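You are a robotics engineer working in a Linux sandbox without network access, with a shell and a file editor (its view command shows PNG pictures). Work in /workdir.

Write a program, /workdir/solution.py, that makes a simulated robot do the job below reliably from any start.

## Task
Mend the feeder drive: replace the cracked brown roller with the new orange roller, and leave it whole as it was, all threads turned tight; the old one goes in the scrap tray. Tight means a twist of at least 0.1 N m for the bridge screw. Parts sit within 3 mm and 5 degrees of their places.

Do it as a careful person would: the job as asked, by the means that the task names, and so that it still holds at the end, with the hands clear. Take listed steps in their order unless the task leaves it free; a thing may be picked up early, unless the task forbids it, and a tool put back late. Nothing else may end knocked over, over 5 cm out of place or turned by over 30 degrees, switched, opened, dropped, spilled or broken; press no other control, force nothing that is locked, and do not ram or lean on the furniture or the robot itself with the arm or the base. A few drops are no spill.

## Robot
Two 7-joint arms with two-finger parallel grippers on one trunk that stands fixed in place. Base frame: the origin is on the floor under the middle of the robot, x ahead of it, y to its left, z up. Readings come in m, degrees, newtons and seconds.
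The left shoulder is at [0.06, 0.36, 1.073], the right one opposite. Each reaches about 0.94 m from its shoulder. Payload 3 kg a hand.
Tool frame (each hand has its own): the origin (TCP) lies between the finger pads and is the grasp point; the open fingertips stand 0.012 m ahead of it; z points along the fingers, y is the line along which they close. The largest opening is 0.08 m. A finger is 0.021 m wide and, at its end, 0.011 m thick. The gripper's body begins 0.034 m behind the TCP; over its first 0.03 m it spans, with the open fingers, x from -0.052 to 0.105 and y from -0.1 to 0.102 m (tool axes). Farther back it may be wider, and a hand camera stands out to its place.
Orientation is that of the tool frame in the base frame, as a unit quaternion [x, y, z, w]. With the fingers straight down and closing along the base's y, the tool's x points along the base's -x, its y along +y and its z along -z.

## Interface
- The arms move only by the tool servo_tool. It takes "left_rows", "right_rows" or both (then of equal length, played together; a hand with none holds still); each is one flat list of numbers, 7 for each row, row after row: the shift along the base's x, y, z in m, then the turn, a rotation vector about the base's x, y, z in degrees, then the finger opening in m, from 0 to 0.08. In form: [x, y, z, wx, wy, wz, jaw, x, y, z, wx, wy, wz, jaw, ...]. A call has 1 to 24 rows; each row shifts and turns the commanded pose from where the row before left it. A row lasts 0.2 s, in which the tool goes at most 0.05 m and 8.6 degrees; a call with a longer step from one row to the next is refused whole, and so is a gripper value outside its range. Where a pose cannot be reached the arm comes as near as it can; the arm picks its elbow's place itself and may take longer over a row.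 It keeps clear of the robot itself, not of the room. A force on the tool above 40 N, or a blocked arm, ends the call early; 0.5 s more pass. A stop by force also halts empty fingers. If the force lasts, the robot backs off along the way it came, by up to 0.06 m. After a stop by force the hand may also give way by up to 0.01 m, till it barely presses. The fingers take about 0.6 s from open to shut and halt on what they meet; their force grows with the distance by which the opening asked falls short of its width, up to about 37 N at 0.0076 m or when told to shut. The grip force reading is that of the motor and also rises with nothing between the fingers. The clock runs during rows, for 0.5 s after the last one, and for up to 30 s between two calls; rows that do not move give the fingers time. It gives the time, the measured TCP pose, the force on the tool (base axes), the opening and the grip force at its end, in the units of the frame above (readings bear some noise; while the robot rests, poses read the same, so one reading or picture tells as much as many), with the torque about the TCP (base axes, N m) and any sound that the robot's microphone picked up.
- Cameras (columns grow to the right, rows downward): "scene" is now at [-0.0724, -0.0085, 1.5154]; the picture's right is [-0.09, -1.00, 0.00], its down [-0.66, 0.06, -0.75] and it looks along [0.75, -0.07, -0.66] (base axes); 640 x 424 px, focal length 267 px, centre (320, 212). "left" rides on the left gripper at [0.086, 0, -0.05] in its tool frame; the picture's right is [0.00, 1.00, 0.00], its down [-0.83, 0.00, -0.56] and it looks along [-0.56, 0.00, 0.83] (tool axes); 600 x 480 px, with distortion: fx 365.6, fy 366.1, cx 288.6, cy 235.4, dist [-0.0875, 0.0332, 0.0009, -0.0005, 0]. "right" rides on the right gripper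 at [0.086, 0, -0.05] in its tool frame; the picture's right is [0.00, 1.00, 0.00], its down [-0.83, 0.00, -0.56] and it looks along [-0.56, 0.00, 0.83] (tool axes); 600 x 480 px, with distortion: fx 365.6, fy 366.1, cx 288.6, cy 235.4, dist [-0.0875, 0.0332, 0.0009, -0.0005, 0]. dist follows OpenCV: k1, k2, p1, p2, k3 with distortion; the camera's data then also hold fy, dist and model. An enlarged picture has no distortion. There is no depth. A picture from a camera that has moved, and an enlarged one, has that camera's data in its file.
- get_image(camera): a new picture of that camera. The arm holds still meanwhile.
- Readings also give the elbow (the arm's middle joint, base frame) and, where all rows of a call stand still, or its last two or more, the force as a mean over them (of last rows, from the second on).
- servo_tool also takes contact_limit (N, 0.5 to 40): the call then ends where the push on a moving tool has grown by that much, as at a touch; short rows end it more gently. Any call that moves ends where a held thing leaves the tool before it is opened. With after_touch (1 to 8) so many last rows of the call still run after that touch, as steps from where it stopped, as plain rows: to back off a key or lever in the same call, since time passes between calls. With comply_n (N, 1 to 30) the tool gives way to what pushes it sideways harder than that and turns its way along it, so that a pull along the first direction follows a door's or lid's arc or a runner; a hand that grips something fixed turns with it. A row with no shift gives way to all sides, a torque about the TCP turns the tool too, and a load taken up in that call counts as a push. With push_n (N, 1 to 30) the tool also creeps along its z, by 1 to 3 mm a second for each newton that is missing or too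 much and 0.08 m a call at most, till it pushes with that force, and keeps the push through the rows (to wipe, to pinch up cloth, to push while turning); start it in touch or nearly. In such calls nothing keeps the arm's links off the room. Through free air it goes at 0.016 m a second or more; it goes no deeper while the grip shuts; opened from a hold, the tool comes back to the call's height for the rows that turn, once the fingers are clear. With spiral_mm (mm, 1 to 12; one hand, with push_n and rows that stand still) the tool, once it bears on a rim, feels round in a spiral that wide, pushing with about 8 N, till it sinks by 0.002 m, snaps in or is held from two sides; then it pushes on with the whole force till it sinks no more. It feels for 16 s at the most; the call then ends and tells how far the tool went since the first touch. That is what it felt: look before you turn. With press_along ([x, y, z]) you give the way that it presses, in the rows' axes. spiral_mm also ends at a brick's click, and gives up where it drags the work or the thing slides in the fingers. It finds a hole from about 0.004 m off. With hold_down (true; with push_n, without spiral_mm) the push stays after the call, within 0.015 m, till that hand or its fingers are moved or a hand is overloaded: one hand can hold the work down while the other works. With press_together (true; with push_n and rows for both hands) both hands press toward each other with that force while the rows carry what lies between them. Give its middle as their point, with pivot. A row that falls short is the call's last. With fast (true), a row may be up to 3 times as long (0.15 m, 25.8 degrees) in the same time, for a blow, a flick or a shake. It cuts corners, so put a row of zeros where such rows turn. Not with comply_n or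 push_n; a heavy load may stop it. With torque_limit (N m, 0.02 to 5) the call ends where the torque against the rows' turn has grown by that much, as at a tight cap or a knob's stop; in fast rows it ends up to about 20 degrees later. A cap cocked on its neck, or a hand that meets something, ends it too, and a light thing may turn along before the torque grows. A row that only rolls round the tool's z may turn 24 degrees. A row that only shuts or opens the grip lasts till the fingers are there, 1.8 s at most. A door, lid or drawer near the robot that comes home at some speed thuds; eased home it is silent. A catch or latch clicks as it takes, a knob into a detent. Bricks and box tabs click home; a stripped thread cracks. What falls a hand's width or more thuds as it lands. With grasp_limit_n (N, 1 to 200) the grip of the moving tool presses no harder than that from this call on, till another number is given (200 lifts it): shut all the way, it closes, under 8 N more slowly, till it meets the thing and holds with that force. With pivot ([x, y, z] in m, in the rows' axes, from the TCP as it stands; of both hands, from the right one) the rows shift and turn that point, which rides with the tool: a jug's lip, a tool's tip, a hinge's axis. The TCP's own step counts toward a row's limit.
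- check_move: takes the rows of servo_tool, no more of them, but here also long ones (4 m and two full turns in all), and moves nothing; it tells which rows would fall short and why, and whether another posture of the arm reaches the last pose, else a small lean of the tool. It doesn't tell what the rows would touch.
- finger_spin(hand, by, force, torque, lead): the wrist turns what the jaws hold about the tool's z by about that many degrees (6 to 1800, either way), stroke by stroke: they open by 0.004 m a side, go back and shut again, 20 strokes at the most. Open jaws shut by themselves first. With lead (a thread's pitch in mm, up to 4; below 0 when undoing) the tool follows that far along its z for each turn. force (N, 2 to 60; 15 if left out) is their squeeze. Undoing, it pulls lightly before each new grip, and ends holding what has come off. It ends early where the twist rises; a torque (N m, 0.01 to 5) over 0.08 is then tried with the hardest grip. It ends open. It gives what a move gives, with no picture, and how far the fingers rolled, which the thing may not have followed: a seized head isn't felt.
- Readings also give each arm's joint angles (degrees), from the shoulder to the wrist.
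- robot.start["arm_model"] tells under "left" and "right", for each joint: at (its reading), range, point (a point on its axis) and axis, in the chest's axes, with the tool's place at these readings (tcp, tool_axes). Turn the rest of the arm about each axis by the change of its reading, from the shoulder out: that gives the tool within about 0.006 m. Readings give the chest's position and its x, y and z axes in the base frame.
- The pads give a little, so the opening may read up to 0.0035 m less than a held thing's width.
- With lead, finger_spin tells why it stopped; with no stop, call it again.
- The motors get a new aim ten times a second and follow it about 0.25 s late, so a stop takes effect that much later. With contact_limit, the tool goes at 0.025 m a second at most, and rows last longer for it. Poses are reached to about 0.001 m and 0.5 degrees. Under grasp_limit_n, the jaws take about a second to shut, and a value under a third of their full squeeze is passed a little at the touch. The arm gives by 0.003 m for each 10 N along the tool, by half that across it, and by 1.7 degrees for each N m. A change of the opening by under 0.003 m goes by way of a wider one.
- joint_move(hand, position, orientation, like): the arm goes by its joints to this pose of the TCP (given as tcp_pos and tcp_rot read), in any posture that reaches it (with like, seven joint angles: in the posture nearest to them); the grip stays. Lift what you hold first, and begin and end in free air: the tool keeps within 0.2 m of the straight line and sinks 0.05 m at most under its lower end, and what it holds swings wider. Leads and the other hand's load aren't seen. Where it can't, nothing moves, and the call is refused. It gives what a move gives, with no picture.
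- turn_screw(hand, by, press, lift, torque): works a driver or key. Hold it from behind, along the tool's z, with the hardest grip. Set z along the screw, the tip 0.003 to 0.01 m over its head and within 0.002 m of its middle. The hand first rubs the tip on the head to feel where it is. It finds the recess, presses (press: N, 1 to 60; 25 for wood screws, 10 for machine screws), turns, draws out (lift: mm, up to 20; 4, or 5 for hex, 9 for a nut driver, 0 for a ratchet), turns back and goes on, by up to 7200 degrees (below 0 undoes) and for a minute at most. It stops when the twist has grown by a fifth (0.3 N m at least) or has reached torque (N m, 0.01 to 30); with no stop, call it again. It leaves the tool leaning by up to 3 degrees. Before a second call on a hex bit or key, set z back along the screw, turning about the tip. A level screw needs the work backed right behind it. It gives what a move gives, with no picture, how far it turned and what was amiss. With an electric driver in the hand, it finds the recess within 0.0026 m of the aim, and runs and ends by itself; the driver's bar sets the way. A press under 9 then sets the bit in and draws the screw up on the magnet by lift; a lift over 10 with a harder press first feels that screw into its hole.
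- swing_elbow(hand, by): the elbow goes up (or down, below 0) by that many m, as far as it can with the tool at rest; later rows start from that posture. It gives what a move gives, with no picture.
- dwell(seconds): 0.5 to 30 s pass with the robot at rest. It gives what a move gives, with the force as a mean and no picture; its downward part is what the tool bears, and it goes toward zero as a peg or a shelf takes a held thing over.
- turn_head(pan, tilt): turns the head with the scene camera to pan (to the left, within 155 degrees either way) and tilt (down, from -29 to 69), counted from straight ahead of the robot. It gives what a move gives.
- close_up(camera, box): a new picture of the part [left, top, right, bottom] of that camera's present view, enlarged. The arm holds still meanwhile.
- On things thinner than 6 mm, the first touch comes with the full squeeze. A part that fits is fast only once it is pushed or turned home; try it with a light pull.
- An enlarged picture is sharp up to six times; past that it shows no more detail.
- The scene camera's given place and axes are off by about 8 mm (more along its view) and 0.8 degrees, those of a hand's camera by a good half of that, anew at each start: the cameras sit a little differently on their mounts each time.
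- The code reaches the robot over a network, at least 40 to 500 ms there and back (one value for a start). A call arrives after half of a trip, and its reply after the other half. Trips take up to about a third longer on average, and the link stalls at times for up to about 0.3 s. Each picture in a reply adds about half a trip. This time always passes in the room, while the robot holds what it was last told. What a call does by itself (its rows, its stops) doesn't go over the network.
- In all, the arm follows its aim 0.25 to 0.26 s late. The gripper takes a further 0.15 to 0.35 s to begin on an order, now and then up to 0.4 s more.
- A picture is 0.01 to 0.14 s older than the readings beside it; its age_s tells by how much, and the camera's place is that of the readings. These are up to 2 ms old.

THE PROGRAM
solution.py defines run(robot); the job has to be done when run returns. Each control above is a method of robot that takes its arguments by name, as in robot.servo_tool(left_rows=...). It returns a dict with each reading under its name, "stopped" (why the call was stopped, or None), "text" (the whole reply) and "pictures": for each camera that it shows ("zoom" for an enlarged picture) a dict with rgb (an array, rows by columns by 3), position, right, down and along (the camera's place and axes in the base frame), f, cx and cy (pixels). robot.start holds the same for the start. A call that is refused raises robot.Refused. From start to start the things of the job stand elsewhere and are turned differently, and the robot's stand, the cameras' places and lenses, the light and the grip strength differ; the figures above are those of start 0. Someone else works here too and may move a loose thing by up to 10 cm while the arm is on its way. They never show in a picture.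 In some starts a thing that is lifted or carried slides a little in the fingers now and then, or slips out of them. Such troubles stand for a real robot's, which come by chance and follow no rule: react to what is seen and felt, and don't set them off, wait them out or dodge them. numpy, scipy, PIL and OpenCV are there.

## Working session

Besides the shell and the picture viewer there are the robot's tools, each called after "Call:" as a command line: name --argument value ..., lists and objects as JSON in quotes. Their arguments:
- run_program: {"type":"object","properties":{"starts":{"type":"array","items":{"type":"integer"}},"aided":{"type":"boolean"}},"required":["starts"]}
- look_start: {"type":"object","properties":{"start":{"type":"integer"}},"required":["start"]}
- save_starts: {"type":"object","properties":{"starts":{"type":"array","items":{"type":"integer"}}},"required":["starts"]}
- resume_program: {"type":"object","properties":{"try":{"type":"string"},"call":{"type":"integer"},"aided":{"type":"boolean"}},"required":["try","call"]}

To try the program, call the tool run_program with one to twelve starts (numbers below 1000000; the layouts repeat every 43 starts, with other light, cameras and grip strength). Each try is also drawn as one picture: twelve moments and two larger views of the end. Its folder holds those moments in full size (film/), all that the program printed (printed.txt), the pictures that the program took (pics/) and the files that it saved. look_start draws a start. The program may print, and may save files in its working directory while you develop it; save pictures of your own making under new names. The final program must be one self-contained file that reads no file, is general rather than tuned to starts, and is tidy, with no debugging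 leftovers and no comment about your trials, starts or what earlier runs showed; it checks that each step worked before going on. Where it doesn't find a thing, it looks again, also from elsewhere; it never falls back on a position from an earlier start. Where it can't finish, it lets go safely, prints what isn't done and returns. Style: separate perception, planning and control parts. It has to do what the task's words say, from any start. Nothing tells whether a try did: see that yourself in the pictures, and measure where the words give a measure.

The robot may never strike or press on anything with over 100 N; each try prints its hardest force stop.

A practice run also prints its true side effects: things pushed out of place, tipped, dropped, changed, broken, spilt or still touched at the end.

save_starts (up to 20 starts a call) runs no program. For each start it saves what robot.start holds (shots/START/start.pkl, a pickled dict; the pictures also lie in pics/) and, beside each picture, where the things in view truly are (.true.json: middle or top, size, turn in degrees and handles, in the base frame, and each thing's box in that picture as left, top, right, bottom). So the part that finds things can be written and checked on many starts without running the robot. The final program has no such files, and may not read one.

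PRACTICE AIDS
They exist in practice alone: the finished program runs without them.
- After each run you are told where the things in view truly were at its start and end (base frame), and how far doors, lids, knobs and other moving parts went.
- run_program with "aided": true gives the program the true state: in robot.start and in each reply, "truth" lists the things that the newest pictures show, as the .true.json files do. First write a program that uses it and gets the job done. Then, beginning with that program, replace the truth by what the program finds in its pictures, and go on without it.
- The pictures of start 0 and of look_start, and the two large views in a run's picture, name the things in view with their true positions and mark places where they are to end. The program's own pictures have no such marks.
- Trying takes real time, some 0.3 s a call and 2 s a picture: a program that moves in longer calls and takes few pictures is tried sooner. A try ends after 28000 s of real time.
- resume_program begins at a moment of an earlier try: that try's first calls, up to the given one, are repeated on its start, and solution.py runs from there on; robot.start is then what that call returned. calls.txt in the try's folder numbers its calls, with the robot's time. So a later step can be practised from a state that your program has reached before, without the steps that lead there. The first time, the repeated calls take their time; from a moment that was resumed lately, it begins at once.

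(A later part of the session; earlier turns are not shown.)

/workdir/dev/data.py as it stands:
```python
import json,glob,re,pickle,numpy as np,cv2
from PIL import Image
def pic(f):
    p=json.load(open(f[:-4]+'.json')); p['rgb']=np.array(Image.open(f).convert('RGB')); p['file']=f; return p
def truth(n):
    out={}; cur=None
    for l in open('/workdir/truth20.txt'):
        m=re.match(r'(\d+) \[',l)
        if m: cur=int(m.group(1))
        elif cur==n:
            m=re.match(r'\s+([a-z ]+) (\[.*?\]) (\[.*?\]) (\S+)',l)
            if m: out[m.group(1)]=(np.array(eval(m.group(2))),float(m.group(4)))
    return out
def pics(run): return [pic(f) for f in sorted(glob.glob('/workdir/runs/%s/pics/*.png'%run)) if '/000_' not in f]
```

View /workdir/runs/073_start30/film.png

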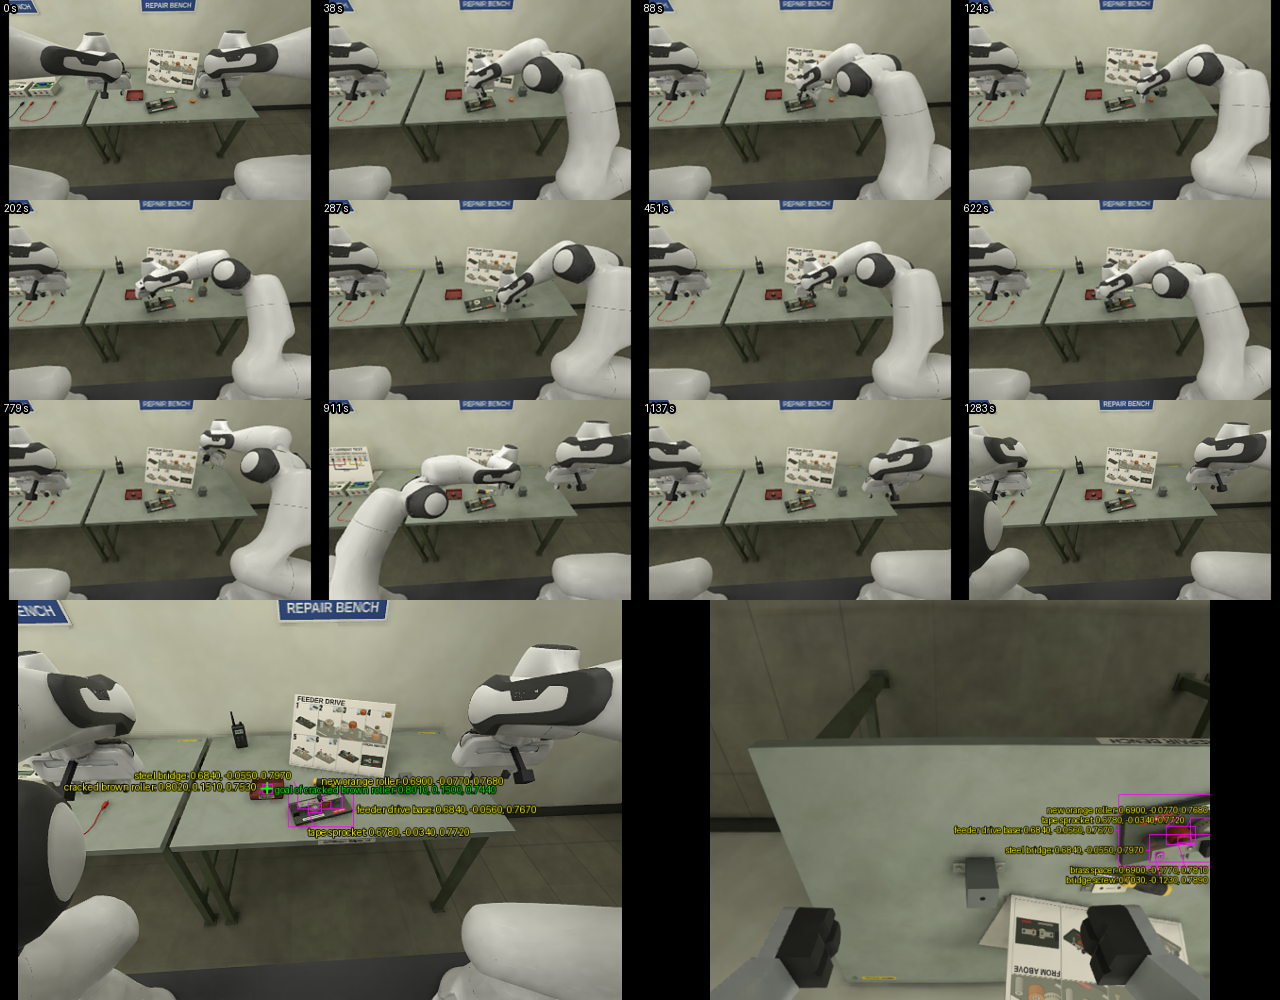

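View /workdir/runs/073_start32/film.png

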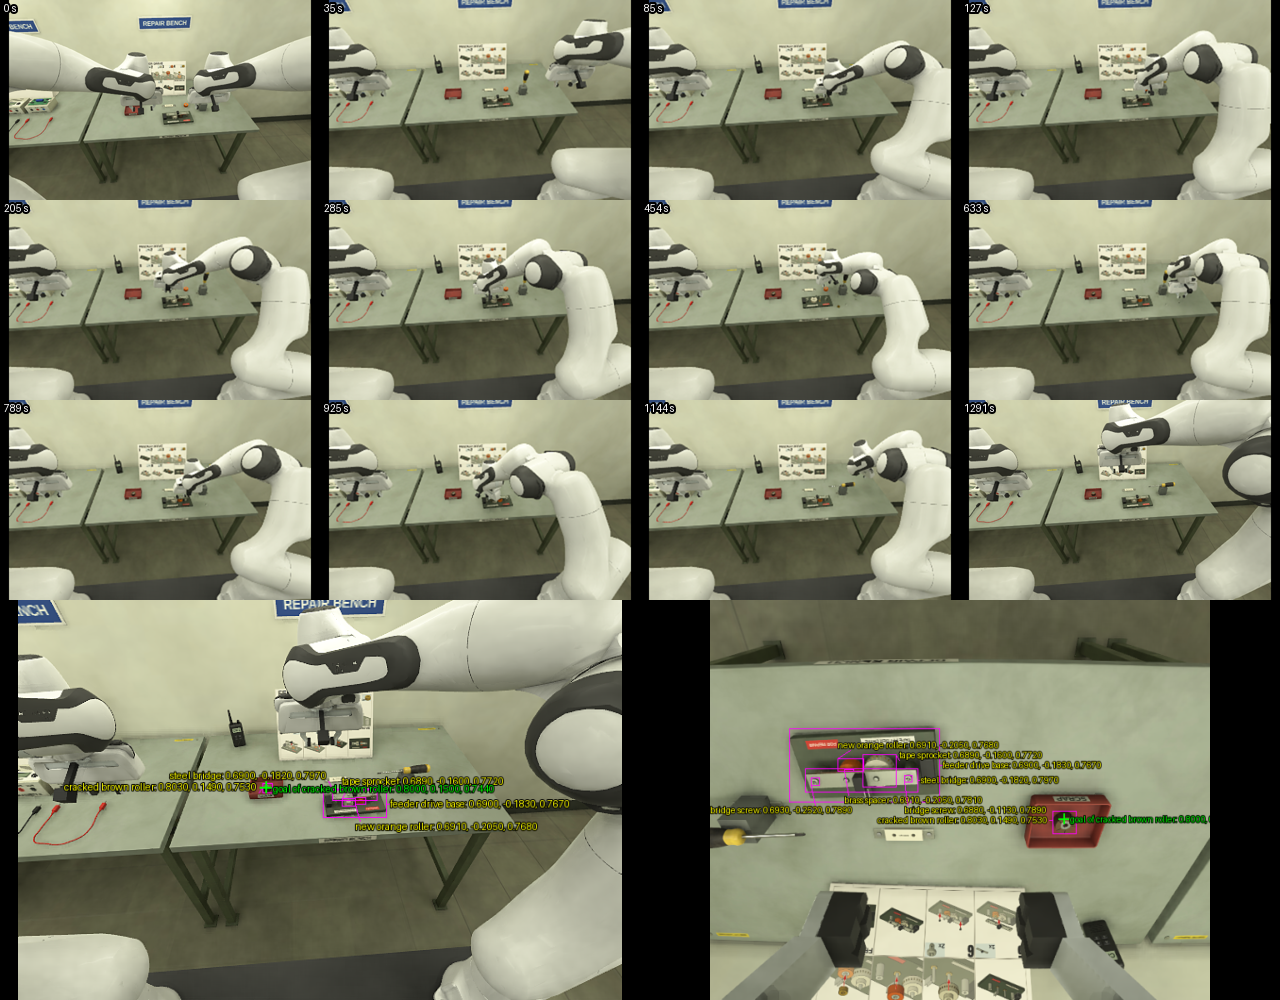

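```bash
cd /workdir; for s in 32 33 34; do echo "=== $s"; n=$(grep -n "stopped on its way" runs/073_start$s/log.txt | head -1 | cut -d: -f1); sed -n "$((n-12)),$((n+14))p" runs/073_start$s/log.txt | grep -v "T: *$" | cut -c1-230; done; echo; echo == 29; n=$(grep -n "screwdriver slipped" runs/073_start29/log.txt | head -1 | cut -d: -f1); sed -n "$((n-6)),$((n+75))p" runs/073_start29/log.txt | grep -v "T: *$" | cut -c1-170; cat dev/t41.py; cat dev/lib.py
```

```text
=== 32
75 r take_off.undo.grip t172 [ 688.  -112.9  804.6] y-50/0.1 F [-0.7, 1.4, 0.4] Mz -0.04 g 0.0088 j21,43,0 
76 r take_off.undo.roll t176 [ 689.4 -112.5  805.9] y194/0.0 F [-3.6, -0.5, 0.4] Mz -0.03 g 0.0087 j-14,54,43 
77 r undo.swing_back.grip t177 [ 689.1 -112.2  805.5] y194/0.2 F [0.4, 0.1, 0.5] Mz 0.01 g 0.0193 j-14,54,43 
78 r take_off.undo.swing_back t181 [ 688.2 -112.3  806.5] y-50/0.2 F [0.3, -0.7, -0.6] Mz -0.02 g 0.0193 j21,43,0 
79 r undo.swing_back.move t182 [ 688.3 -112.   806.7] y-50/0.5 F [-0.8, 0.6, -0.2] Mz 0.0 g 0.0193 j21,43,0 
80 r take_off.undo.grip t184 [ 687.8 -111.8  805.9] y-50/0.5 F [-1.1, -1.9, 1.9] Mz 0.03 g 0.0092 j21,43,0 
81 r take_off.undo.roll t187 [ 687.3 -111.6  807.4] y195/0.5 F [-3.7, -1.4, 2.8] Mz 0.0 g 0.0091 j-14,54,43 
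82 r undo.swing_back.grip t189 [ 687.3 -111.5  807.4] y195/0.5 F [-0.1, 0.6, -0.5] Mz -0.02 g 0.0189 j-14,54,43 
83 r take_off.undo.swing_back t193 [ 686.3 -111.   805.7] y-49/0.1 F [0.1, -0.5, 0.6] Mz 0.01 g 0.0189 j22,42,-0 
84 r undo.swing_back.move t194 [ 688.8 -113.1  808. ] y-50/0.2 F [0.1, 0.8, -0.1] Mz 0.01 g 0.0189 j22,42,-0 
85 r take_off.undo.grip t196 [ 688.8 -113.   808.3] y-50/0.1 F [0.3, -0.4, 0.0] Mz 0.0 g 0.0093 j22,42,-0 
86 r take_off.undo.roll t199 [ 689.8 -113.8  809.7] y169/0.3 F [0.0, 0.0, 0.9] Mz 0.0 g 0.0 j-11,51,38 stopped in row 11 (right hand): the held thing left the tool; the commanded pose is now the measured one
!!! Trying to take out the second screw: the right hand was stopped on its way
87 l recover.withdraw.grip t200 [ 449.1  451.4 1081.1] y0/0.1 F [-0.2, -0.5, 1.0] Mz 0.01 g 0.0798 j6,-28,-18 
88 r recover.withdraw.grip t202 [ 689.7 -113.4  809.8] y169/0.3 F [0.3, -0.1, 0.1] Mz -0.01 g 0.0191 j-11,51,38 
89 r recover.withdraw t204 [ 689.9 -113.6  859.1] y169/0.4 F [0.0, 0.7, 0.0] Mz -0.03 g 0.0191 j-13,46,41 
90 r straddle.sight_drive.travel t210 [ 689.3 -182.6  854.7] y2/0.2 F [0.5, 0.1, 0.0] Mz -0.04 g 0.0191 j5,34,12 
91 r straddle.sight_drive.travel t211 [ 689.4 -182.5  854.9] y2/0.2 F [-0.2, 1.0, 0.1] Mz 0.02 g 0.0191 j5,34,12 
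92 get_image right undo.straddle.sight_drive
      search orange [ 810. -270.  740.] y0 q0.98
      fit fit_part [ 812.1 -271.6  755.1] y-0.1/0.0 q0.18 d [ 2.1 -1.6  4.6]
      fit fit_part [ 828.  -280.1  749.6] y2.8/0.0 q0.95 d [15.9 -8.5 -5.6]
      fit fit_drive [ 691.  -182.3  739.2] y-87.9/0.1 q0.93 d [-0.4  0.7 -1. ]
93 r undo.straddle.move t214 [ 688.  -112.3  825.1] y2/0.2 F [0.6, -0.1, 0.0] Mz -0.05 g 0.0191 j11,41,11 
94 r undo.straddle.roll t216 [ 687.7 -111.5  825.4] y-49/0.2 F [-0.2, 0.3, 0.4] Mz 0.02 g 0.0191 j20,40,2 
95 r undo.straddle.move t217 [ 688.  -110.9  815.3] y-49/0.2 F [-0.8, 0.3, -0.3] Mz 0.03 g 0.0191 j20,42,2 
=== 33
31 r undo.straddle.roll t61 [618.3 -85.4 824.6] y-47/0.5 F [-0.1, 0.6, 0.4] Mz -0.02 g 0.0193 j20,33,7 
32 r undo.straddle.move t62 [620.8 -86.  814.9] y-47/0.5 F [0.5, -1.2, 0.1] Mz -0.02 g 0.0193 j20,34,7 
33 r undo.straddle.move t63 [616.4 -85.6 816.6] y-47/0.2 F [0.8, 0.3, -0.7] Mz 0.03 g 0.0193 j20,34,6 
34 r undo.straddle.feel t66 [618.1 -85.8 804.7] y-47/0.2 F [-0.1, -0.5, 0.0] Mz 0.02 g 0.0194 j20,36,6 stopped in row 10 (right hand): touch
35 r undo.straddle.move t67 [618.1 -85.8 804.7] y-47/0.2 F [-0.6, 0.2, 0.0] Mz 0.01 g 0.0194 j20,36,6 
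36 r take_off.undo.grip t68 [617.5 -85.8 803.4] y-47/0.2 F [2.1, 1.9, 1.0] Mz -0.04 g 0.0092 j20,36,6 
37 r take_off.undo.roll t71 [617.4 -84.9 805.6] y197/0.2 F [1.3, 0.1, 0.3] Mz 0.01 g 0.0092 j-18,50,48 
38 r undo.swing_back.grip t72 [616.9 -85.9 805. ] y197/0.3 F [-0.2, -1.0, 0.2] Mz -0.02 g 0.0194 j-19,50,48 
39 r take_off.undo.swing_back t76 [617.1 -85.8 805. ] y-47/0.3 F [0.5, -0.9, 1.0] Mz -0.01 g 0.0194 j21,35,5 
40 r undo.swing_back.move t77 [618.4 -85.4 806.8] y-47/0.4 F [-0.2, 0.0, -0.6] Mz 0.0 g 0.0194 j21,35,5 
41 r take_off.undo.grip t78 [617.9 -86.3 805.9] y-47/0.2 F [-1.4, -1.3, -0.1] Mz 0.02 g 0.0093 j21,35,5 
42 r take_off.undo.roll t81 [618.  -85.8 809.3] y181/0.4 F [0.7, -0.6, 0.2] Mz 0.03 g 0.0 j-16,48,46 stopped in row 11 (right hand): the held thing left the tool; the commanded pose is now the measured one
!!! Trying to take out the first screw: the right hand was stopped on its way
43 l recover.withdraw.grip t82 [ 450.2  450.3 1080. ] y0/0.0 F [0.7, 0.2, 0.6] Mz 0.02 g 0.0801 j-6,-26,-6 
44 r recover.withdraw.grip t84 [617.9 -85.3 809.4] y181/0.4 F [-0.3, 0.5, -0.4] Mz 0.03 g 0.019 j-16,48,46 
45 r recover.withdraw t85 [617.9 -83.7 859.3] y181/0.4 F [-1.0, -0.9, 0.4] Mz -0.01 g 0.019 j-19,43,50 
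46 r straddle.sight_drive.travel t91 [659.1 -46.4 859.3] y-6/0.2 F [-0.2, 0.1, 0.5] Mz 0.0 g 0.019 j13,39,17 
47 r straddle.sight_drive.travel t93 [668.8 -37.  856.2] y-46/0.3 F [0.1, 0.0, -0.5] Mz -0.04 g 0.019 j20,40,9 
48 get_image right undo.straddle.sight_drive
      search orange [ 738. -218.  740.] y0 q0.28
      fit fit_drive [667.8 -36.9 740.2] y-137.0/0.1 q0.93 d [ 0.8 -1.4 -0.6]
49 r undo.straddle.move t95 [616.9 -84.3 824.1] y-46/0.4 F [-0.1, 0.2, 0.9] Mz 0.02 g 0.019 j18,33,9 
50 r undo.straddle.roll t96 [616.8 -84.1 824.1] y-46/0.3 F [-0.2, -0.7, 0.0] Mz -0.01 g 0.019 j18,33,9 
51 r undo.straddle.move t97 [617.3 -84.6 815.3] y-46/0.3 F [-0.4, 0.5, 0.0] Mz 0.01 g 0.019 j18,34,8 
52 r undo.straddle.move t98 [616.  -85.2 814.8] y-46/0.4 F [0.1, 0.0, -0.1] Mz 0.01 g 0.019 j18,34,8 
53 r undo.straddle.feel t101 [616.3 -84.1 802.8] y-46/0.5 F [-0.2, 0.1, -0.2] Mz 0.0 g 0.019 j19,36,8 stopped in row 10 (right hand): touch
=== 34
36 r take_off.undo.grip t70 [640.8 -81.1 804.3] y-46/0.3 F [1.3, 1.2, -0.4] Mz -0.03 g 0.0088 j22,38,4 
37 r take_off.undo.roll t74 [639.2 -80.5 804.9] y199/0.3 F [0.4, 3.0, -2.8] Mz 0.04 g 0.0088 j-15,51,46 
38 r undo.swing_back.grip t76 [639.3 -80.5 805. ] y199/0.3 F [0.6, -0.5, 0.2] Mz 0.02 g 0.0189 j-15,51,46 
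39 r take_off.undo.swing_back t79 [640.7 -82.1 807.2] y-46/0.1 F [0.2, 0.0, -0.6] Mz 0.02 g 0.0189 j23,38,3 
40 r undo.swing_back.move t80 [640.2 -81.7 805.4] y-46/0.3 F [0.1, -0.7, 1.0] Mz 0.02 g 0.0189 j23,38,3 
41 r take_off.undo.grip t82 [640.5 -81.7 805.5] y-46/0.6 F [1.2, -0.1, 0.6] Mz -0.02 g 0.0098 j23,38,3 
42 r take_off.undo.roll t84 [640.3 -82.2 805.9] y199/0.5 F [-5.6, -0.8, 0.6] Mz 0.0 g 0.0093 j-15,51,46 
43 r undo.swing_back.grip t86 [640.4 -82.2 805.9] y199/0.5 F [-0.4, 0.7, -0.6] Mz -0.02 g 0.0193 j-15,51,46 
44 r take_off.undo.swing_back t90 [641.5 -82.8 805.4] y-46/0.7 F [0.4, 0.5, 0.1] Mz -0.02 g 0.0193 j22,38,3 
45 r undo.swing_back.move t91 [641.  -83.4 809.4] y-46/0.4 F [0.2, 0.5, -0.1] Mz -0.03 g 0.0193 j22,38,3 
46 r take_off.undo.grip t92 [640.9 -83.5 809.4] y-46/0.4 F [-0.9, -0.3, 0.4] Mz 0.01 g 0.0088 j22,38,3 
47 r take_off.undo.roll t96 [640.  -82.  810.8] y197/0.4 F [-0.6, -0.1, 1.3] Mz 0.01 g 0.0003 j-16,51,46 stopped in row 11 (right hand): the held thing left the tool; the commanded pose is now the measured one
!!! Trying to take out the first screw: the right hand was stopped on its way
48 l recover.withdraw.grip t97 [ 449.5  450.1 1079.8] y0/0.1 F [0.5, 0.8, 0.5] Mz -0.03 g 0.0801 j-5,-26,-8 
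49 r recover.withdraw.grip t98 [640.1 -81.9 810.9] y197/0.3 F [0.1, 0.2, 0.4] Mz 0.02 g 0.019 j-16,51,46 
50 r recover.withdraw t100 [639.2 -82.7 859.8] y197/0.3 F [-0.2, 0.0, 0.2] Mz -0.01 g 0.019 j-18,46,50 
51 r straddle.sight_drive.travel t106 [665.8 -30.4 860.4] y15/0.2 F [1.3, 0.6, -1.0] Mz -0.02 g 0.019 j15,41,16 
52 r straddle.sight_drive.travel t108 [671.2 -19.3 854.2] y-25/0.1 F [-0.4, 0.0, 0.5] Mz -0.02 g 0.019 j21,42,10 
53 get_image right undo.straddle.sight_drive
      search orange [ 654. -166.  740.] y0 q1.00
      fit fit_part [ 649.7 -161.8  749.4] y-0.3/0.0 q0.11 d [-4.3  4.2 -1.1]
      fit fit_part [ 649.5 -161.4  749.7] y-0.3/0.0 q0.11 d [-0.2  0.5  0.3]
      fit fit_drive [668.6 -19.6 740.7] y-114.9/0.1 q0.91 d [2.7 0.3 0.3]
54 r undo.straddle.move t111 [640.9 -83.  826.2] y-25/0.1 F [0.8, 0.7, 0.1] Mz -0.03 g 0.019 j16,36,10 
55 r undo.straddle.roll t112 [640.6 -82.8 825.8] y-46/0.3 F [-0.2, -0.1, -0.2] Mz 0.0 g 0.019 j21,36,5 
56 r undo.straddle.move t113 [638.7 -81.8 815.8] y-46/0.2 F [0.3, 0.5, -0.2] Mz 0.0 g 0.019 j21,37,5 

== 29
      search yellow [ 785. -300.  740.] y0 q1.29
398 r ready_driver.take_driver.move t750 [ 782.6 -303.3  969.6] y15/0.2 F [0.5, -0.5, 0.2] Mz -0.03 g 0.0595 j-6,38,15 
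399 r ready_driver.take_driver.feel t753 [ 783.3 -304.3  922.3] y15/0.4 F [0.0, -0.3, 0.3] Mz -0.03 g 0.0595 j-6,41,14 
400 r ready_driver.take_driver.grip t755 [ 783.3 -304.4  922.5] y15/0.2 F [-0.1, 0.5, 0.6] Mz 0.0 g 0.0291 j-6,41,14 
401 r ready_driver.take_driver.feel t758 [ 782.  -303.9  986.3] y15/0.4 F [0.2, 0.3, -0.1] Mz 0.03 g 0.0 j-6,37,14 stopped in row 15 (right hand): the held thing left the
!!! Trying to tighten the screws: the screwdriver slipped out of the fingers
402 l recover.withdraw.grip t759 [ 451.4  453.4 1081.1] y0/0.1 F [0.4, -0.5, -0.4] Mz 0.0 g 0.0464 j-17,-26,4 
403 r recover.withdraw.grip t760 [ 782.6 -302.7  987.1] y15/0.2 F [0.0, 0.0, 0.1] Mz 0.04 g 0.0191 j-6,37,14 
404 r recover.withdraw t762 [ 783.3 -303.1 1035.9] y15/0.2 F [0.1, 0.1, 0.5] Mz 0.0 g 0.0191 j-6,35,15 
405 r take_driver.sight_driver.travel t764 [ 784.6 -302.6  984.7] y15/0.2 F [-0.9, 0.3, 0.1] Mz -0.02 g 0.0599 j-6,37,14 
406 get_image right ready_driver.take_driver.sight_driver
      search yellow [ 771. -303.  740.] y0 q1.28
407 r take_driver.sight_driver.travel t766 [ 772.5 -303.   983.5] y15/0.2 F [-0.3, -0.1, 0.6] Mz -0.02 g 0.0599 j-6,35,14 
408 get_image right ready_driver.take_driver.sight_driver
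      search yellow [ 774. -302.  740.] y0 q1.29
409 r ready_driver.take_driver.move t767 [ 771.  -303.9  968.6] y15/0.3 F [0.7, 0.8, 0.3] Mz -0.03 g 0.0599 j-6,36,14 
410 r ready_driver.take_driver.feel t770 [ 772.1 -302.5  921.6] y15/0.3 F [0.4, 0.3, -0.4] Mz 0.03 g 0.0599 j-6,39,13 
411 r ready_driver.take_driver.grip t772 [ 772.2 -302.6  921.8] y15/0.4 F [-0.7, -0.1, -0.1] Mz -0.01 g 0.0292 j-6,39,13 
412 r ready_driver.take_driver.feel t777 [ 771.4 -302.5 1032.1] y15/0.3 F [-0.2, -0.8, -1.0] Mz 0.0 g 0.0287 j-6,33,14 
413 r ready_driver.measure_tip.travel t781 [ 809.8 -379.1  949.2] y15/0.2 F [1.0, 0.0, -2.2] Mz -0.04 g 0.0287 j-9,44,11 
414 r ready_driver.measure_tip.feel t784 [ 810.7 -379.2  929.7] y15/0.4 F [-0.1, -0.3, 0.1] Mz -0.02 g 0.0287 j-9,46,11 stopped in row 13 (right hand): touch
415 r ready_driver.measure_tip.move t786 [ 809.9 -379.1  943.9] y15/0.4 F [0.0, -0.9, -0.9] Mz 0.01 g 0.0287 j-9,45,11 
416 close_up right tighten.ready_driver.measure_tip
417 r ready_driver.measure_tip.move t786 [ 809.2 -380.1  957.5] y15/0.2 F [0.6, 1.0, -1.8] Mz 0.01 g 0.0287 j-9,44,11 
418 r tighten.sight_drive.travel t792 [ 711.2 -112.4 1004.4] y55/2.6 F [0.5, 0.6, -1.1] Mz 0.0 g 0.0287 j5,33,21 
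419 get_image right tighten_screws.tighten.sight_drive
      fit fit_drive [672.5 -52.2 741.4] y-54.3/0.2 q0.81 d [1.3 1.  0.7]
420 r tighten_screws.tighten.move t795 [ 713.7 -107.1  996. ] y130/2.8 F [0.6, 0.7, -0.8] Mz -0.01 g 0.0287 j-4,35,34 
421 r tighten_screws.tighten.move t796 [ 713.5 -106.4  989.9] y130/2.8 F [0.0, -0.5, -1.6] Mz -0.03 g 0.0287 j-4,35,33 
422 r tighten_screws.tighten.move t797 [ 714.5 -109.7  991.6] y130/2.7 F [-0.4, -0.3, -0.9] Mz -0.03 g 0.0287 j-5,35,34 
423 r tighten_screws.tighten t799 [ 714.  -109.1  983.5] y130/2.5 F [-0.1, -0.1, 8.5] Mz -0.03 g 0.0285 j-5,36,33 
424 r tighten_screws.tighten t801 [ 714.4 -107.9  982.6] y59/2.3 F [0.6, 0.6, 1.3] Mz 0.0 g 0.0285 j5,34,21 stopped in row 11 (right hand): the torque grew by the amount 
425 r tighten_screws.tighten t803 [ 714.7 -107.6  982.6] y53/2.4 F [-1.5, -0.5, 9.3] Mz 0.03 g 0.0285 j6,35,20 
426 r tighten_screws.tighten t804 [ 714.9 -107.9  982.6] y47/2.3 F [-0.6, -0.2, 9.2] Mz 0.36 g 0.0285 j6,34,19 
427 r tighten_screws.tighten t805 [ 716.  -109.6  981.5] y50/2.3 F [-0.8, -0.4, 10.1] Mz 0.01 g 0.0285 j6,35,20 
428 r tighten_screws.tighten.feel t807 [ 713.1 -109.2  992. ] y50/2.5 F [-0.6, -0.5, -1.1] Mz 0.03 g 0.0285 j6,34,20 
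429 r ready_driver.measure_tip.travel t812 [ 750.1 -199.   953.7] y49/0.3 F [-0.9, -0.9, 0.6] Mz 0.01 g 0.0285 j-1,36,18 
430 r ready_driver.measure_tip.feel t815 [ 747.9 -200.7  928.8] y49/0.3 F [0.0, -0.4, 0.4] Mz -0.01 g 0.0285 j-0,38,17 stopped in row 15 (right hand): touch
431 r ready_driver.measure_tip.move t816 [ 747.1 -200.6  944. ] y49/0.3 F [0.4, 0.2, -1.2] Mz 0.02 g 0.0285 j-1,36,17 
432 close_up right tighten.ready_driver.measure_tip
433 r ready_driver.measure_tip.move t817 [ 747.6 -200.1  958.8] y49/0.3 F [-0.2, -0.4, -2.2] Mz 0.01 g 0.0285 j-1,35,17 
434 r tighten.sight_drive.travel t822 [ 631.2    5.3 1006.8] y56/2.5 F [0.9, -0.1, 0.0] Mz -0.01 g 0.0285 j14,29,23 
435 get_image right tighten_screws.tighten.sight_drive
      fit fit_drive [672.9 -52.7 740.1] y-54.2/0.2 q0.85 d [ 0.6  0.1 -1.3]
436 r tighten_screws.tighten.move t825 [633.4   4.6 992.6] y130/2.5 F [0.4, 0.0, -1.3] Mz -0.03 g 0.0285 j6,31,33 
437 r tighten_screws.tighten.move t826 [632.5   3.2 988. ] y130/2.5 F [0.1, 0.9, -0.7] Mz 0.02 g 0.0285 j6,31,33 
438 r tighten_screws.tighten.move t827 [631.7   4.6 986.2] y130/2.5 F [-0.4, 0.5, -1.5] Mz 0.02 g 0.0285 j6,31,33 
439 r tighten_screws.tighten t829 [633.9   4.7 983.5] y130/2.5 F [-1.0, 0.2, 7.9] Mz -0.01 g 0.0285 j6,31,33 
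440 r tighten_screws.tighten t830 [632.5   4.6 982.1] y105/2.6 F [-1.7, -0.9, 0.2] Mz -0.01 g 0.0285 j9,31,29 stopped in row 5 (right hand): the torque grew by the amount
441 r tighten_screws.tighten t832 [633.    4.4 982.1] y100/2.6 F [-1.6, -1.1, 9.5] Mz 0.11 g 0.0285 j10,31,28 
442 r tighten_screws.tighten t833 [634.8   4.5 981.3] y94/2.7 F [-0.8, 0.1, 10.3] Mz 0.22 g 0.0285 j11,32,27 
443 r tighten_screws.tighten t834 [635.    4.4 981.3] y88/2.8 F [-0.2, -0.3, 10.0] Mz 0.36 g 0.0285 j12,31,26 
444 r tighten_screws.tighten t836 [634.8   4.7 981.3] y91/2.7 F [-0.7, -1.1, 9.3] Mz -0.02 g 0.0285 j12,31,26 
445 r tighten_screws.tighten.feel t837 [633.8   3.5 990.6] y91/2.6 F [-0.8, 0.3, -0.6] Mz -0.03 g 0.0285 j11,31,26 
===== 445 put the screwdriver back
446 r return_driver.measure_tip.travel t843 [ 656.8 -247.5  954.2] y91/0.3 F [-0.5, 0.2, -1.2] Mz 0.0 g 0.0285 j-10,19,22 
447 r return_driver.measure_tip.travel t844 [ 656.9 -247.4  954.2] y91/0.3 F [-0.8, 0.0, -0.4] Mz 0.0 g 0.0285 j-10,19,22 
448 r return_driver.measure_tip.feel t847 [ 658.  -245.5  928.9] y91/0.3 F [-0.3, -0.9, 0.0] Mz -0.02 g 0.0285 j-9,21,21 stopped in row 15 (right hand): touch
449 r return_driver.measure_tip.move t849 [ 658.4 -245.   943.5] y91/0.3 F [-0.6, 0.2, -1.3] Mz 0.0 g 0.0285 j-9,20,21 
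450 close_up right return_driver.measure_tip
451 r return_driver.measure_tip.move t850 [ 658.1 -247.5  958.2] y91/0.3 F [0.6, 0.2, -1.0] Mz -0.01 g 0.0285 j-10,19,22 
452 r return_driver.travel t854 [ 762.4 -270.5 1021.2] y15/2.5 F [-1.2, -0.5, -0.5] Mz 0.0 g 0.0285 j1,33,8 
453 get_image right return_driver
exec(open('/workdir/dev/lib.py').read())
import sys
ims=[]
for a in sys.argv[1:]:
    run,ns=a.split(':'); ns=[int(x) for x in ns.split(',')]
    for m,v in runviews(run):
        if m['n'] in ns:
            im=Image.fromarray(v.image.astype(np.uint8)); im=im.resize((400,320),Image.LANCZOS); ImageDraw.Draw(im).text((3,3),f"{run} {m['n']} {v.size}",fill=(255,255,0)); ims.append(im)
sheet(ims,4)
import sys,glob; sys.path.insert(0,'/workdir/dev')
import data, pickle
from PIL import Image,ImageDraw
for f in sorted(glob.glob('/workdir/src/[1-6]_*.py')): exec(compile(open(f).read(),f,'exec'))
np.set_printoptions(precision=4,suppress=True,linewidth=170)
def draw(view,frame,edges,k=3,pad=25,size=None,text=''):
    px=view.project(apply(frame,edges[:,:3])); lo=np.maximum(px.min(0)-pad,0).astype(int); hi=np.minimum(px.max(0)+pad,view.size).astype(int)
    if size: k=min(size[0]/(hi[0]-lo[0]),size[1]/(hi[1]-lo[1]))
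    im=Image.fromarray(view.image[lo[1]:hi[1],lo[0]:hi[0]].astype(np.uint8)); im=im.resize((int(im.width*k),int(im.height*k)),Image.BICUBIC); d=ImageDraw.Draw(im)
    for u,v in (px-lo)*k: d.ellipse([u-1,v-1,u+1,v+1],fill=(0,255,255))
    d.text((3,3),text,fill=(255,255,0)); return im
def sheet(ims,cols,out='/workdir/m.png'):
    w=max(i.width for i in ims); h=max(i.height for i in ims); W=Image.new('RGB',(cols*w,h*((len(ims)+cols-1)//cols)))
    for k,im in enumerate(ims): W.paste(im,(k%cols*w,k//cols*h))
    W.save(out)

MOUNT=pose([.086,0,-.05],Rotation.from_matrix(np.array([[0,1,0],[-.8272,0,-.5619],[-.5619,0,.8272]]).T).as_matrix())
def handview(p,gap=.08):
    v=View(p)
    if '_right' in p['file'] or '_left' in p['file']: v.mask_fingers(v.frame@inv(MOUNT),gap)
    return v
def runviews(run):
    """[(meta, View)] for the hand pictures of a run"""
    import json
    meta=pickle.load(open(f'/workdir/runs/{run}/meta.pkl','rb'))
    files=[f for f in sorted(glob.glob(f'/workdir/runs/{run}/pics/*.png')) if '/000_' not in f and ('_right' in f or '_left' in f or ('_zoom' in f and data.pic(f)['position'][2]<1.35))]
    out=[]
    for (n,m),f in zip(sorted(meta.items()),files):
        aim=pose((m['aim'][:3,3]),m['measured'][:3,:3]); v=View(data.pic(f),aim@m['mount']); v.file=f
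        if '_zoom' not in f: v.mask_fingers(aim,m['gap'])
        m['n']=n; m['aim']=aim; out.append((m,v))
    return out
THINGS={t.name:t for t in list(globals().values()) if isinstance(t,Thing)}; THINGS['screw']=SCREWS[0]; THINGS['screw2']=SCREWS[1]
def layout_of(run,which=-1):
    meta=pickle.load(open(f'/workdir/runs/{run}/meta.pkl','rb')); ms=[meta[k] for k in sorted(meta)]
    zs=[f for f in sorted(glob.glob(f'/workdir/runs/{run}/pics/*zoom.png'))]
    L=Layout(); L.places.update({THINGS[k]:v for k,v in ms[which]['places'].items()})
    import os
    if os.path.exists(f'/workdir/runs/{run}/clutter.npy'): L.clutter=np.load(f'/workdir/runs/{run}/clutter.npy')
    else:
        v=View(data.pic(zs[1])); P={THINGS[k]:v_ for k,v_ in ms[3]['places'].items()}; P[DRIVE]=ms[2]['places']['feeder drive']
        v.frame[:3,3]-=(spot(v,DRIVE)-P[DRIVE])[:3,3]*(1,1,0); L.clutter=clutter(v,P)
    return L
def topmap(L,text='',k=2):
    H=L.clutter; im=np.full(H.shape+(3,),200,np.uint8); im[H==NO_BENCH]=60; im[H==LOW]=(120,120,220); im[H==TALL]=(40,40,160)
    im[(overreach('right',CELLS)>0)&(H==0)]=150; im[(abs(overreach('left',CELLS)-.05)<.003)]=(0,160,0)
    for t,f in L.places.items(): im[cells_of(apply(f,t.top))]=(220,60,30)
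    im=Image.fromarray(im[::-1,::-1]).resize((H.shape[1]*k,H.shape[0]*k),0); ImageDraw.Draw(im).text((3,3),text,fill=(255,255,0)); return im
```

```bash
cd /workdir; ls runs/073_start30/pics | tail -60 | grep png | tr '\n' ' '; echo; ls runs/073_start32/pics | grep png | tail -40 | tr '\n' ' '; echo;  grep -v "T: *$" runs/073_start30/log.txt | sed -n '/^406/,$p' | grep -v "q0.00" | grep -v "travel" | cut -c1-150 | head -90
```

```text
523_right.png 527_right.png 531_left.png 536_right.png 540_right.png 542_right.png 544_right.png 546_right.png 549_right.png 552_right.png 555_right.png 558_right.png 561_right.png 564_right.png 567_zoom.png 569_right.png 573_right.png 578_left.png 582_left.png 584_left.png 586_left.png 589_left.png 592_left.png 595_left.png 598_left.png 601_left.png 604_zoom.png 606_right.png 610_right.png 615_left.png 
427_zoom.png 434_right.png 441_right.png 493_right.png 501_zoom.png 504_right.png 518_zoom.png 521_right.png 534_zoom.png 542_right.png 544_right.png 546_right.png 548_right.png 550_right.png 552_right.png 554_right.png 556_right.png 559_right.png 561_right.png 564_right.png 566_right.png 568_right.png 570_right.png 572_right.png 574_right.png 576_right.png 579_right.png 582_right.png 585_right.png 587_right.png 589_right.png 591_right.png 593_right.png 595_right.png 597_zoom.png 600_right.png 602_right.png 604_right.png 606_right.png 609_right.png 
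406 get_image right grab.find.leads
409 get_image right grab.find.leads
412 close_up scene find.leads.overviews
      search yellow [ 771. -156.  740.] y-8 q0.48
      search yellow [ 793. -156.  740.] y4 q0.40
415 get_image right grab.find.close_in
      fit fit_part [ 779.2 -161.3  750.6] y-5.4/0.0 q0.22 d [ 8.2 -5.1  0.1]
      fit fit_part [ 778.8 -162.4  754. ] y-5.5/0.0 q0.21 d [-0.3 -1.1  3.4]
      search yellow [ 807. -162.  740.] y0 q0.47
      locate fallen screwdriver None
417 get_image right grab.find.close_in
      fit fit_part [ 782.5 -151.6  752. ] y-2.8/0.0 q0.14 d [11.4  4.6  1.5]
      fit fit_part [ 782.5 -151.2  750.4] y-5.2/0.0 q0.27 d [-0.   0.4 -1.6]
      search yellow [ 807. -160.  740.] y0 q0.50
      locate fallen screwdriver None
419 get_image right grab.find.close_in
      fit fit_part [ 788.1 -158.9  750.2] y-1.0/0.0 q0.05 d [-4.9 -2.7 -0.3]
      fit fit_part [ 788.3 -163.7  751. ] y-2.2/0.0 q0.05 d [ 0.3 -4.8  0.8]
      search yellow [ 807. -160.  740.] y0 q0.42
      locate fallen screwdriver None
421 get_image right grab.find.close_in
      fit fit_part [ 805.2 -165.7  750. ] y0.4/0.0 q0.10 d [12.1 -9.5 -0.5]
      fit fit_part [ 809.5 -167.2  751.8] y-0.9/0.0 q0.20 d [ 4.4 -1.5  1.7]
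      search yellow [ 803. -163.  740.] y-16 q0.43
      locate fallen screwdriver None
424 get_image right find.leads.overviews
      search yellow [ 781. -168.  740.] y-16 q0.51
      search yellow [ 805. -166.  740.] y4 q0.40
428 get_image right grab.find.close_in
      fit fit_part [ 779.7 -166.1  749.5] y0.6/0.0 q0.18 d [-1.3  2.1 -1. ]
      fit fit_part [ 780.1 -166.4  746.2] y0.9/0.0 q0.25 d [ 0.4 -0.3 -3.3]
      search yellow [ 807. -161.  740.] y0 q0.50
      locate fallen screwdriver None
430 get_image right grab.find.close_in
      fit fit_part [ 781.  -179.9  749.9] y2.4/0.0 q0.31 d [ -0.  -11.7  -0.6]
      fit fit_part [ 778.2 -180.2  748. ] y1.4/0.0 q0.40 d [-2.8 -0.2 -1.9]
      search yellow [ 807. -160.  740.] y0 q0.47
      locate fallen screwdriver None
432 get_image right grab.find.close_in
      fit fit_part [ 810.  -166.7  752.1] y-0.9/0.0 q0.22 d [ 4.9 -0.5  1.6]
      fit fit_part [ 809.9 -165.6  751.1] y-0.9/0.0 q0.23 d [-0.1  1.  -0.9]
      search yellow [ 803. -162.  740.] y-16 q0.47
      locate fallen screwdriver None
434 get_image right grab.find.close_in
      fit fit_part [ 811.2 -167.2  750. ] y0.8/0.0 q0.18 d [ 6.1 -1.  -0.5]
      fit fit_part [ 811.  -169.2  753.7] y0.4/0.0 q0.19 d [-0.2 -2.   3.7]
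      search yellow [ 805. -164.  740.] y0 q0.44
      locate fallen screwdriver None
437 get_image right find.leads.overviews
      search yellow [ 743. -140.  740.] y-64 q0.27
      search yellow [ 743. -140.  740.] y-64 q0.27
441 get_image left find.leads.overviews
      search yellow [ 787. -142.  740.] y-12 q0.31
      search yellow [ 787. -142.  740.] y-12 q0.31
445 get_image left grab.find.leads
447 get_image left grab.find.leads
449 get_image left grab.find.leads
452 get_image left grab.find.leads
455 get_image left grab.find.leads
457 get_image left grab.find.leads
460 get_image left grab.find.leads
463 get_image left grab.find.leads
466 close_up scene find.leads.overviews
      search yellow [ 771. -156.  740.] y-8 q0.48
      search yellow [ 793. -156.  740.] y4 q0.42
468 get_image right find.leads.overviews
      search yellow [ 783. -168.  740.] y-12 q0.52
      search yellow [ 777. -182.  740.] y-16 q0.34
472 get_image right find.leads.overviews
      search yellow [ 807. -162.  740.] y4 q0.29
      search yellow [ 807. -162.  740.] y4 q0.29
476 get_image left find.leads.overviews
      search yellow [ 787. -142.  740.] y-12 q0.36
      search yellow [ 817. -162.  740.] y12 q0.27
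!!! Trying to tighten the screws: can't find the fallen screwdriver
478 l recover.withdraw.grip t1010 [ 447.8  447.4 1079.2] y-0/0.2 F [0.2, 0.0, 0.3] Mz 0.02 g 0.0799 j-22,-27,8 
479 r recover.withdraw.grip t1011 [ 447.6 -448.  1079.7] y0/0.5 F [0.2, -0.4, -0.1] Mz 0.03 g 0.0501 j-0,-27,-11 
481 get_image right ready_driver.take_driver.sight_driver
      holder [ 778.4 -400.7] [[778.1, -402.2]] [1.52]
484 get_image right grab.find.close_in
      fit fit_part [ 791.4 -406.5  758.3] y-1.3/0.0 q0.13 d [ 6.3 -2.3  7.8]
      fit fit_part [ 791.3 -406.4  758.8] y-1.2/0.0 q0.14 d [-0.1  0.1  0.5]
      locate fallen screwdriver None
486 get_image right grab.find.close_in
      fit fit_part [ 781.8 -401.9  749.1] y0.0/0.0 q0.10 d [-3.3  2.2 -1.4]
      fit fit_part [ 777.6 -401.9  749.1] y-1.5/0.0 q0.10 d [-4.1  0.   0. ]
      locate fallen screwdriver None
488 get_image right grab.find.leads
490 get_image right grab.find.leads
493 get_image right grab.find.leads
```

```bash
cd /workdir; python3 dev/t41.py 073_start30:415,417,421,424,428,432,437,468 073_start32:485,487,489,497; grep -v "T: *$" runs/073_start32/log.txt | sed -n '/^497/,$p' | grep -v "q0.00" | grep -v "travel\|fit_part" | cut -c1-130 | head -70
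```

```text
497 get_image right grab.find.leads
      search yellow [ 763. -498.  740.] y-40 q0.22
      search yellow [ 763. -498.  740.] y-40 q0.22
499 get_image right grab.find.leads
      search yellow [ 805. -518.  740.] y-168 q0.51
      search yellow [ 791. -524.  740.] y-156 q0.42
502 get_image right grab.find.close_in
      search yellow [ 766. -477.  740.] y32 q0.18
      locate fallen screwdriver None
504 get_image right grab.find.close_in
      search yellow [ 780. -476.  740.] y40 q0.24
      locate fallen screwdriver None
506 get_image right grab.find.close_in
      search yellow [ 777. -485.  740.] y28 q0.24
      locate fallen screwdriver None
508 get_image right grab.find.close_in
      search yellow [ 770. -483.  740.] y28 q0.15
      locate fallen screwdriver None
510 get_image right grab.find.leads
      search yellow [ 723. -464.  740.] y-168 q0.38
      search yellow [ 713. -452.  740.] y-164 q0.26
512 get_image right grab.find.close_in
      locate fallen screwdriver None
514 get_image right grab.find.close_in
      locate fallen screwdriver None
516 get_image right grab.find.leads
      search yellow [ 821. -460.  740.] y152 q0.35
      search yellow [ 821. -460.  740.] y152 q0.35
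518 get_image right grab.find.leads
      search yellow [ 819. -500.  740.] y48 q0.25
      search yellow [ 819. -500.  740.] y48 q0.25
521 get_image right grab.find.leads
      search yellow [ 785. -486.  740.] y-164 q0.40
      search yellow [ 803. -494.  740.] y152 q0.35
524 get_image right grab.find.close_in
      search yellow [ 773. -464.  740.] y48 q0.15
      locate fallen screwdriver None
526 get_image right grab.find.close_in
      search yellow [ 766. -458.  740.] y28 q0.18
      locate fallen screwdriver None
528 get_image right grab.find.leads
      search yellow [ 749. -450.  740.] y-172 q0.46
      search yellow [ 733. -450.  740.] y-160 q0.43
530 get_image right grab.find.close_in
      locate fallen screwdriver None
532 get_image right grab.find.close_in
      locate fallen screwdriver None
534 get_image right grab.find.close_in
      locate fallen screwdriver None
536 get_image right grab.find.close_in
      locate fallen screwdriver None
538 close_up scene find.leads.overviews
      search yellow [ 839. -492.  740.] y-132 q0.37
      search yellow [ 871. -486.  740.] y132 q0.36
541 get_image right grab.find.close_in
      search yellow [ 794. -465.  740.] y64 q0.31
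      locate fallen screwdriver None
543 get_image right grab.find.close_in
      search yellow [ 794. -462.  740.] y68 q0.39
      locate fallen screwdriver None
545 get_image right grab.find.close_in
      locate fallen screwdriver None
547 get_image right grab.find.close_in
      locate fallen screwdriver None
549 get_image right find.leads.overviews
      search yellow [ 845. -466.  740.] y136 q0.30
      search yellow [ 845. -466.  740.] y136 q0.30
!!! TIME CAP
```

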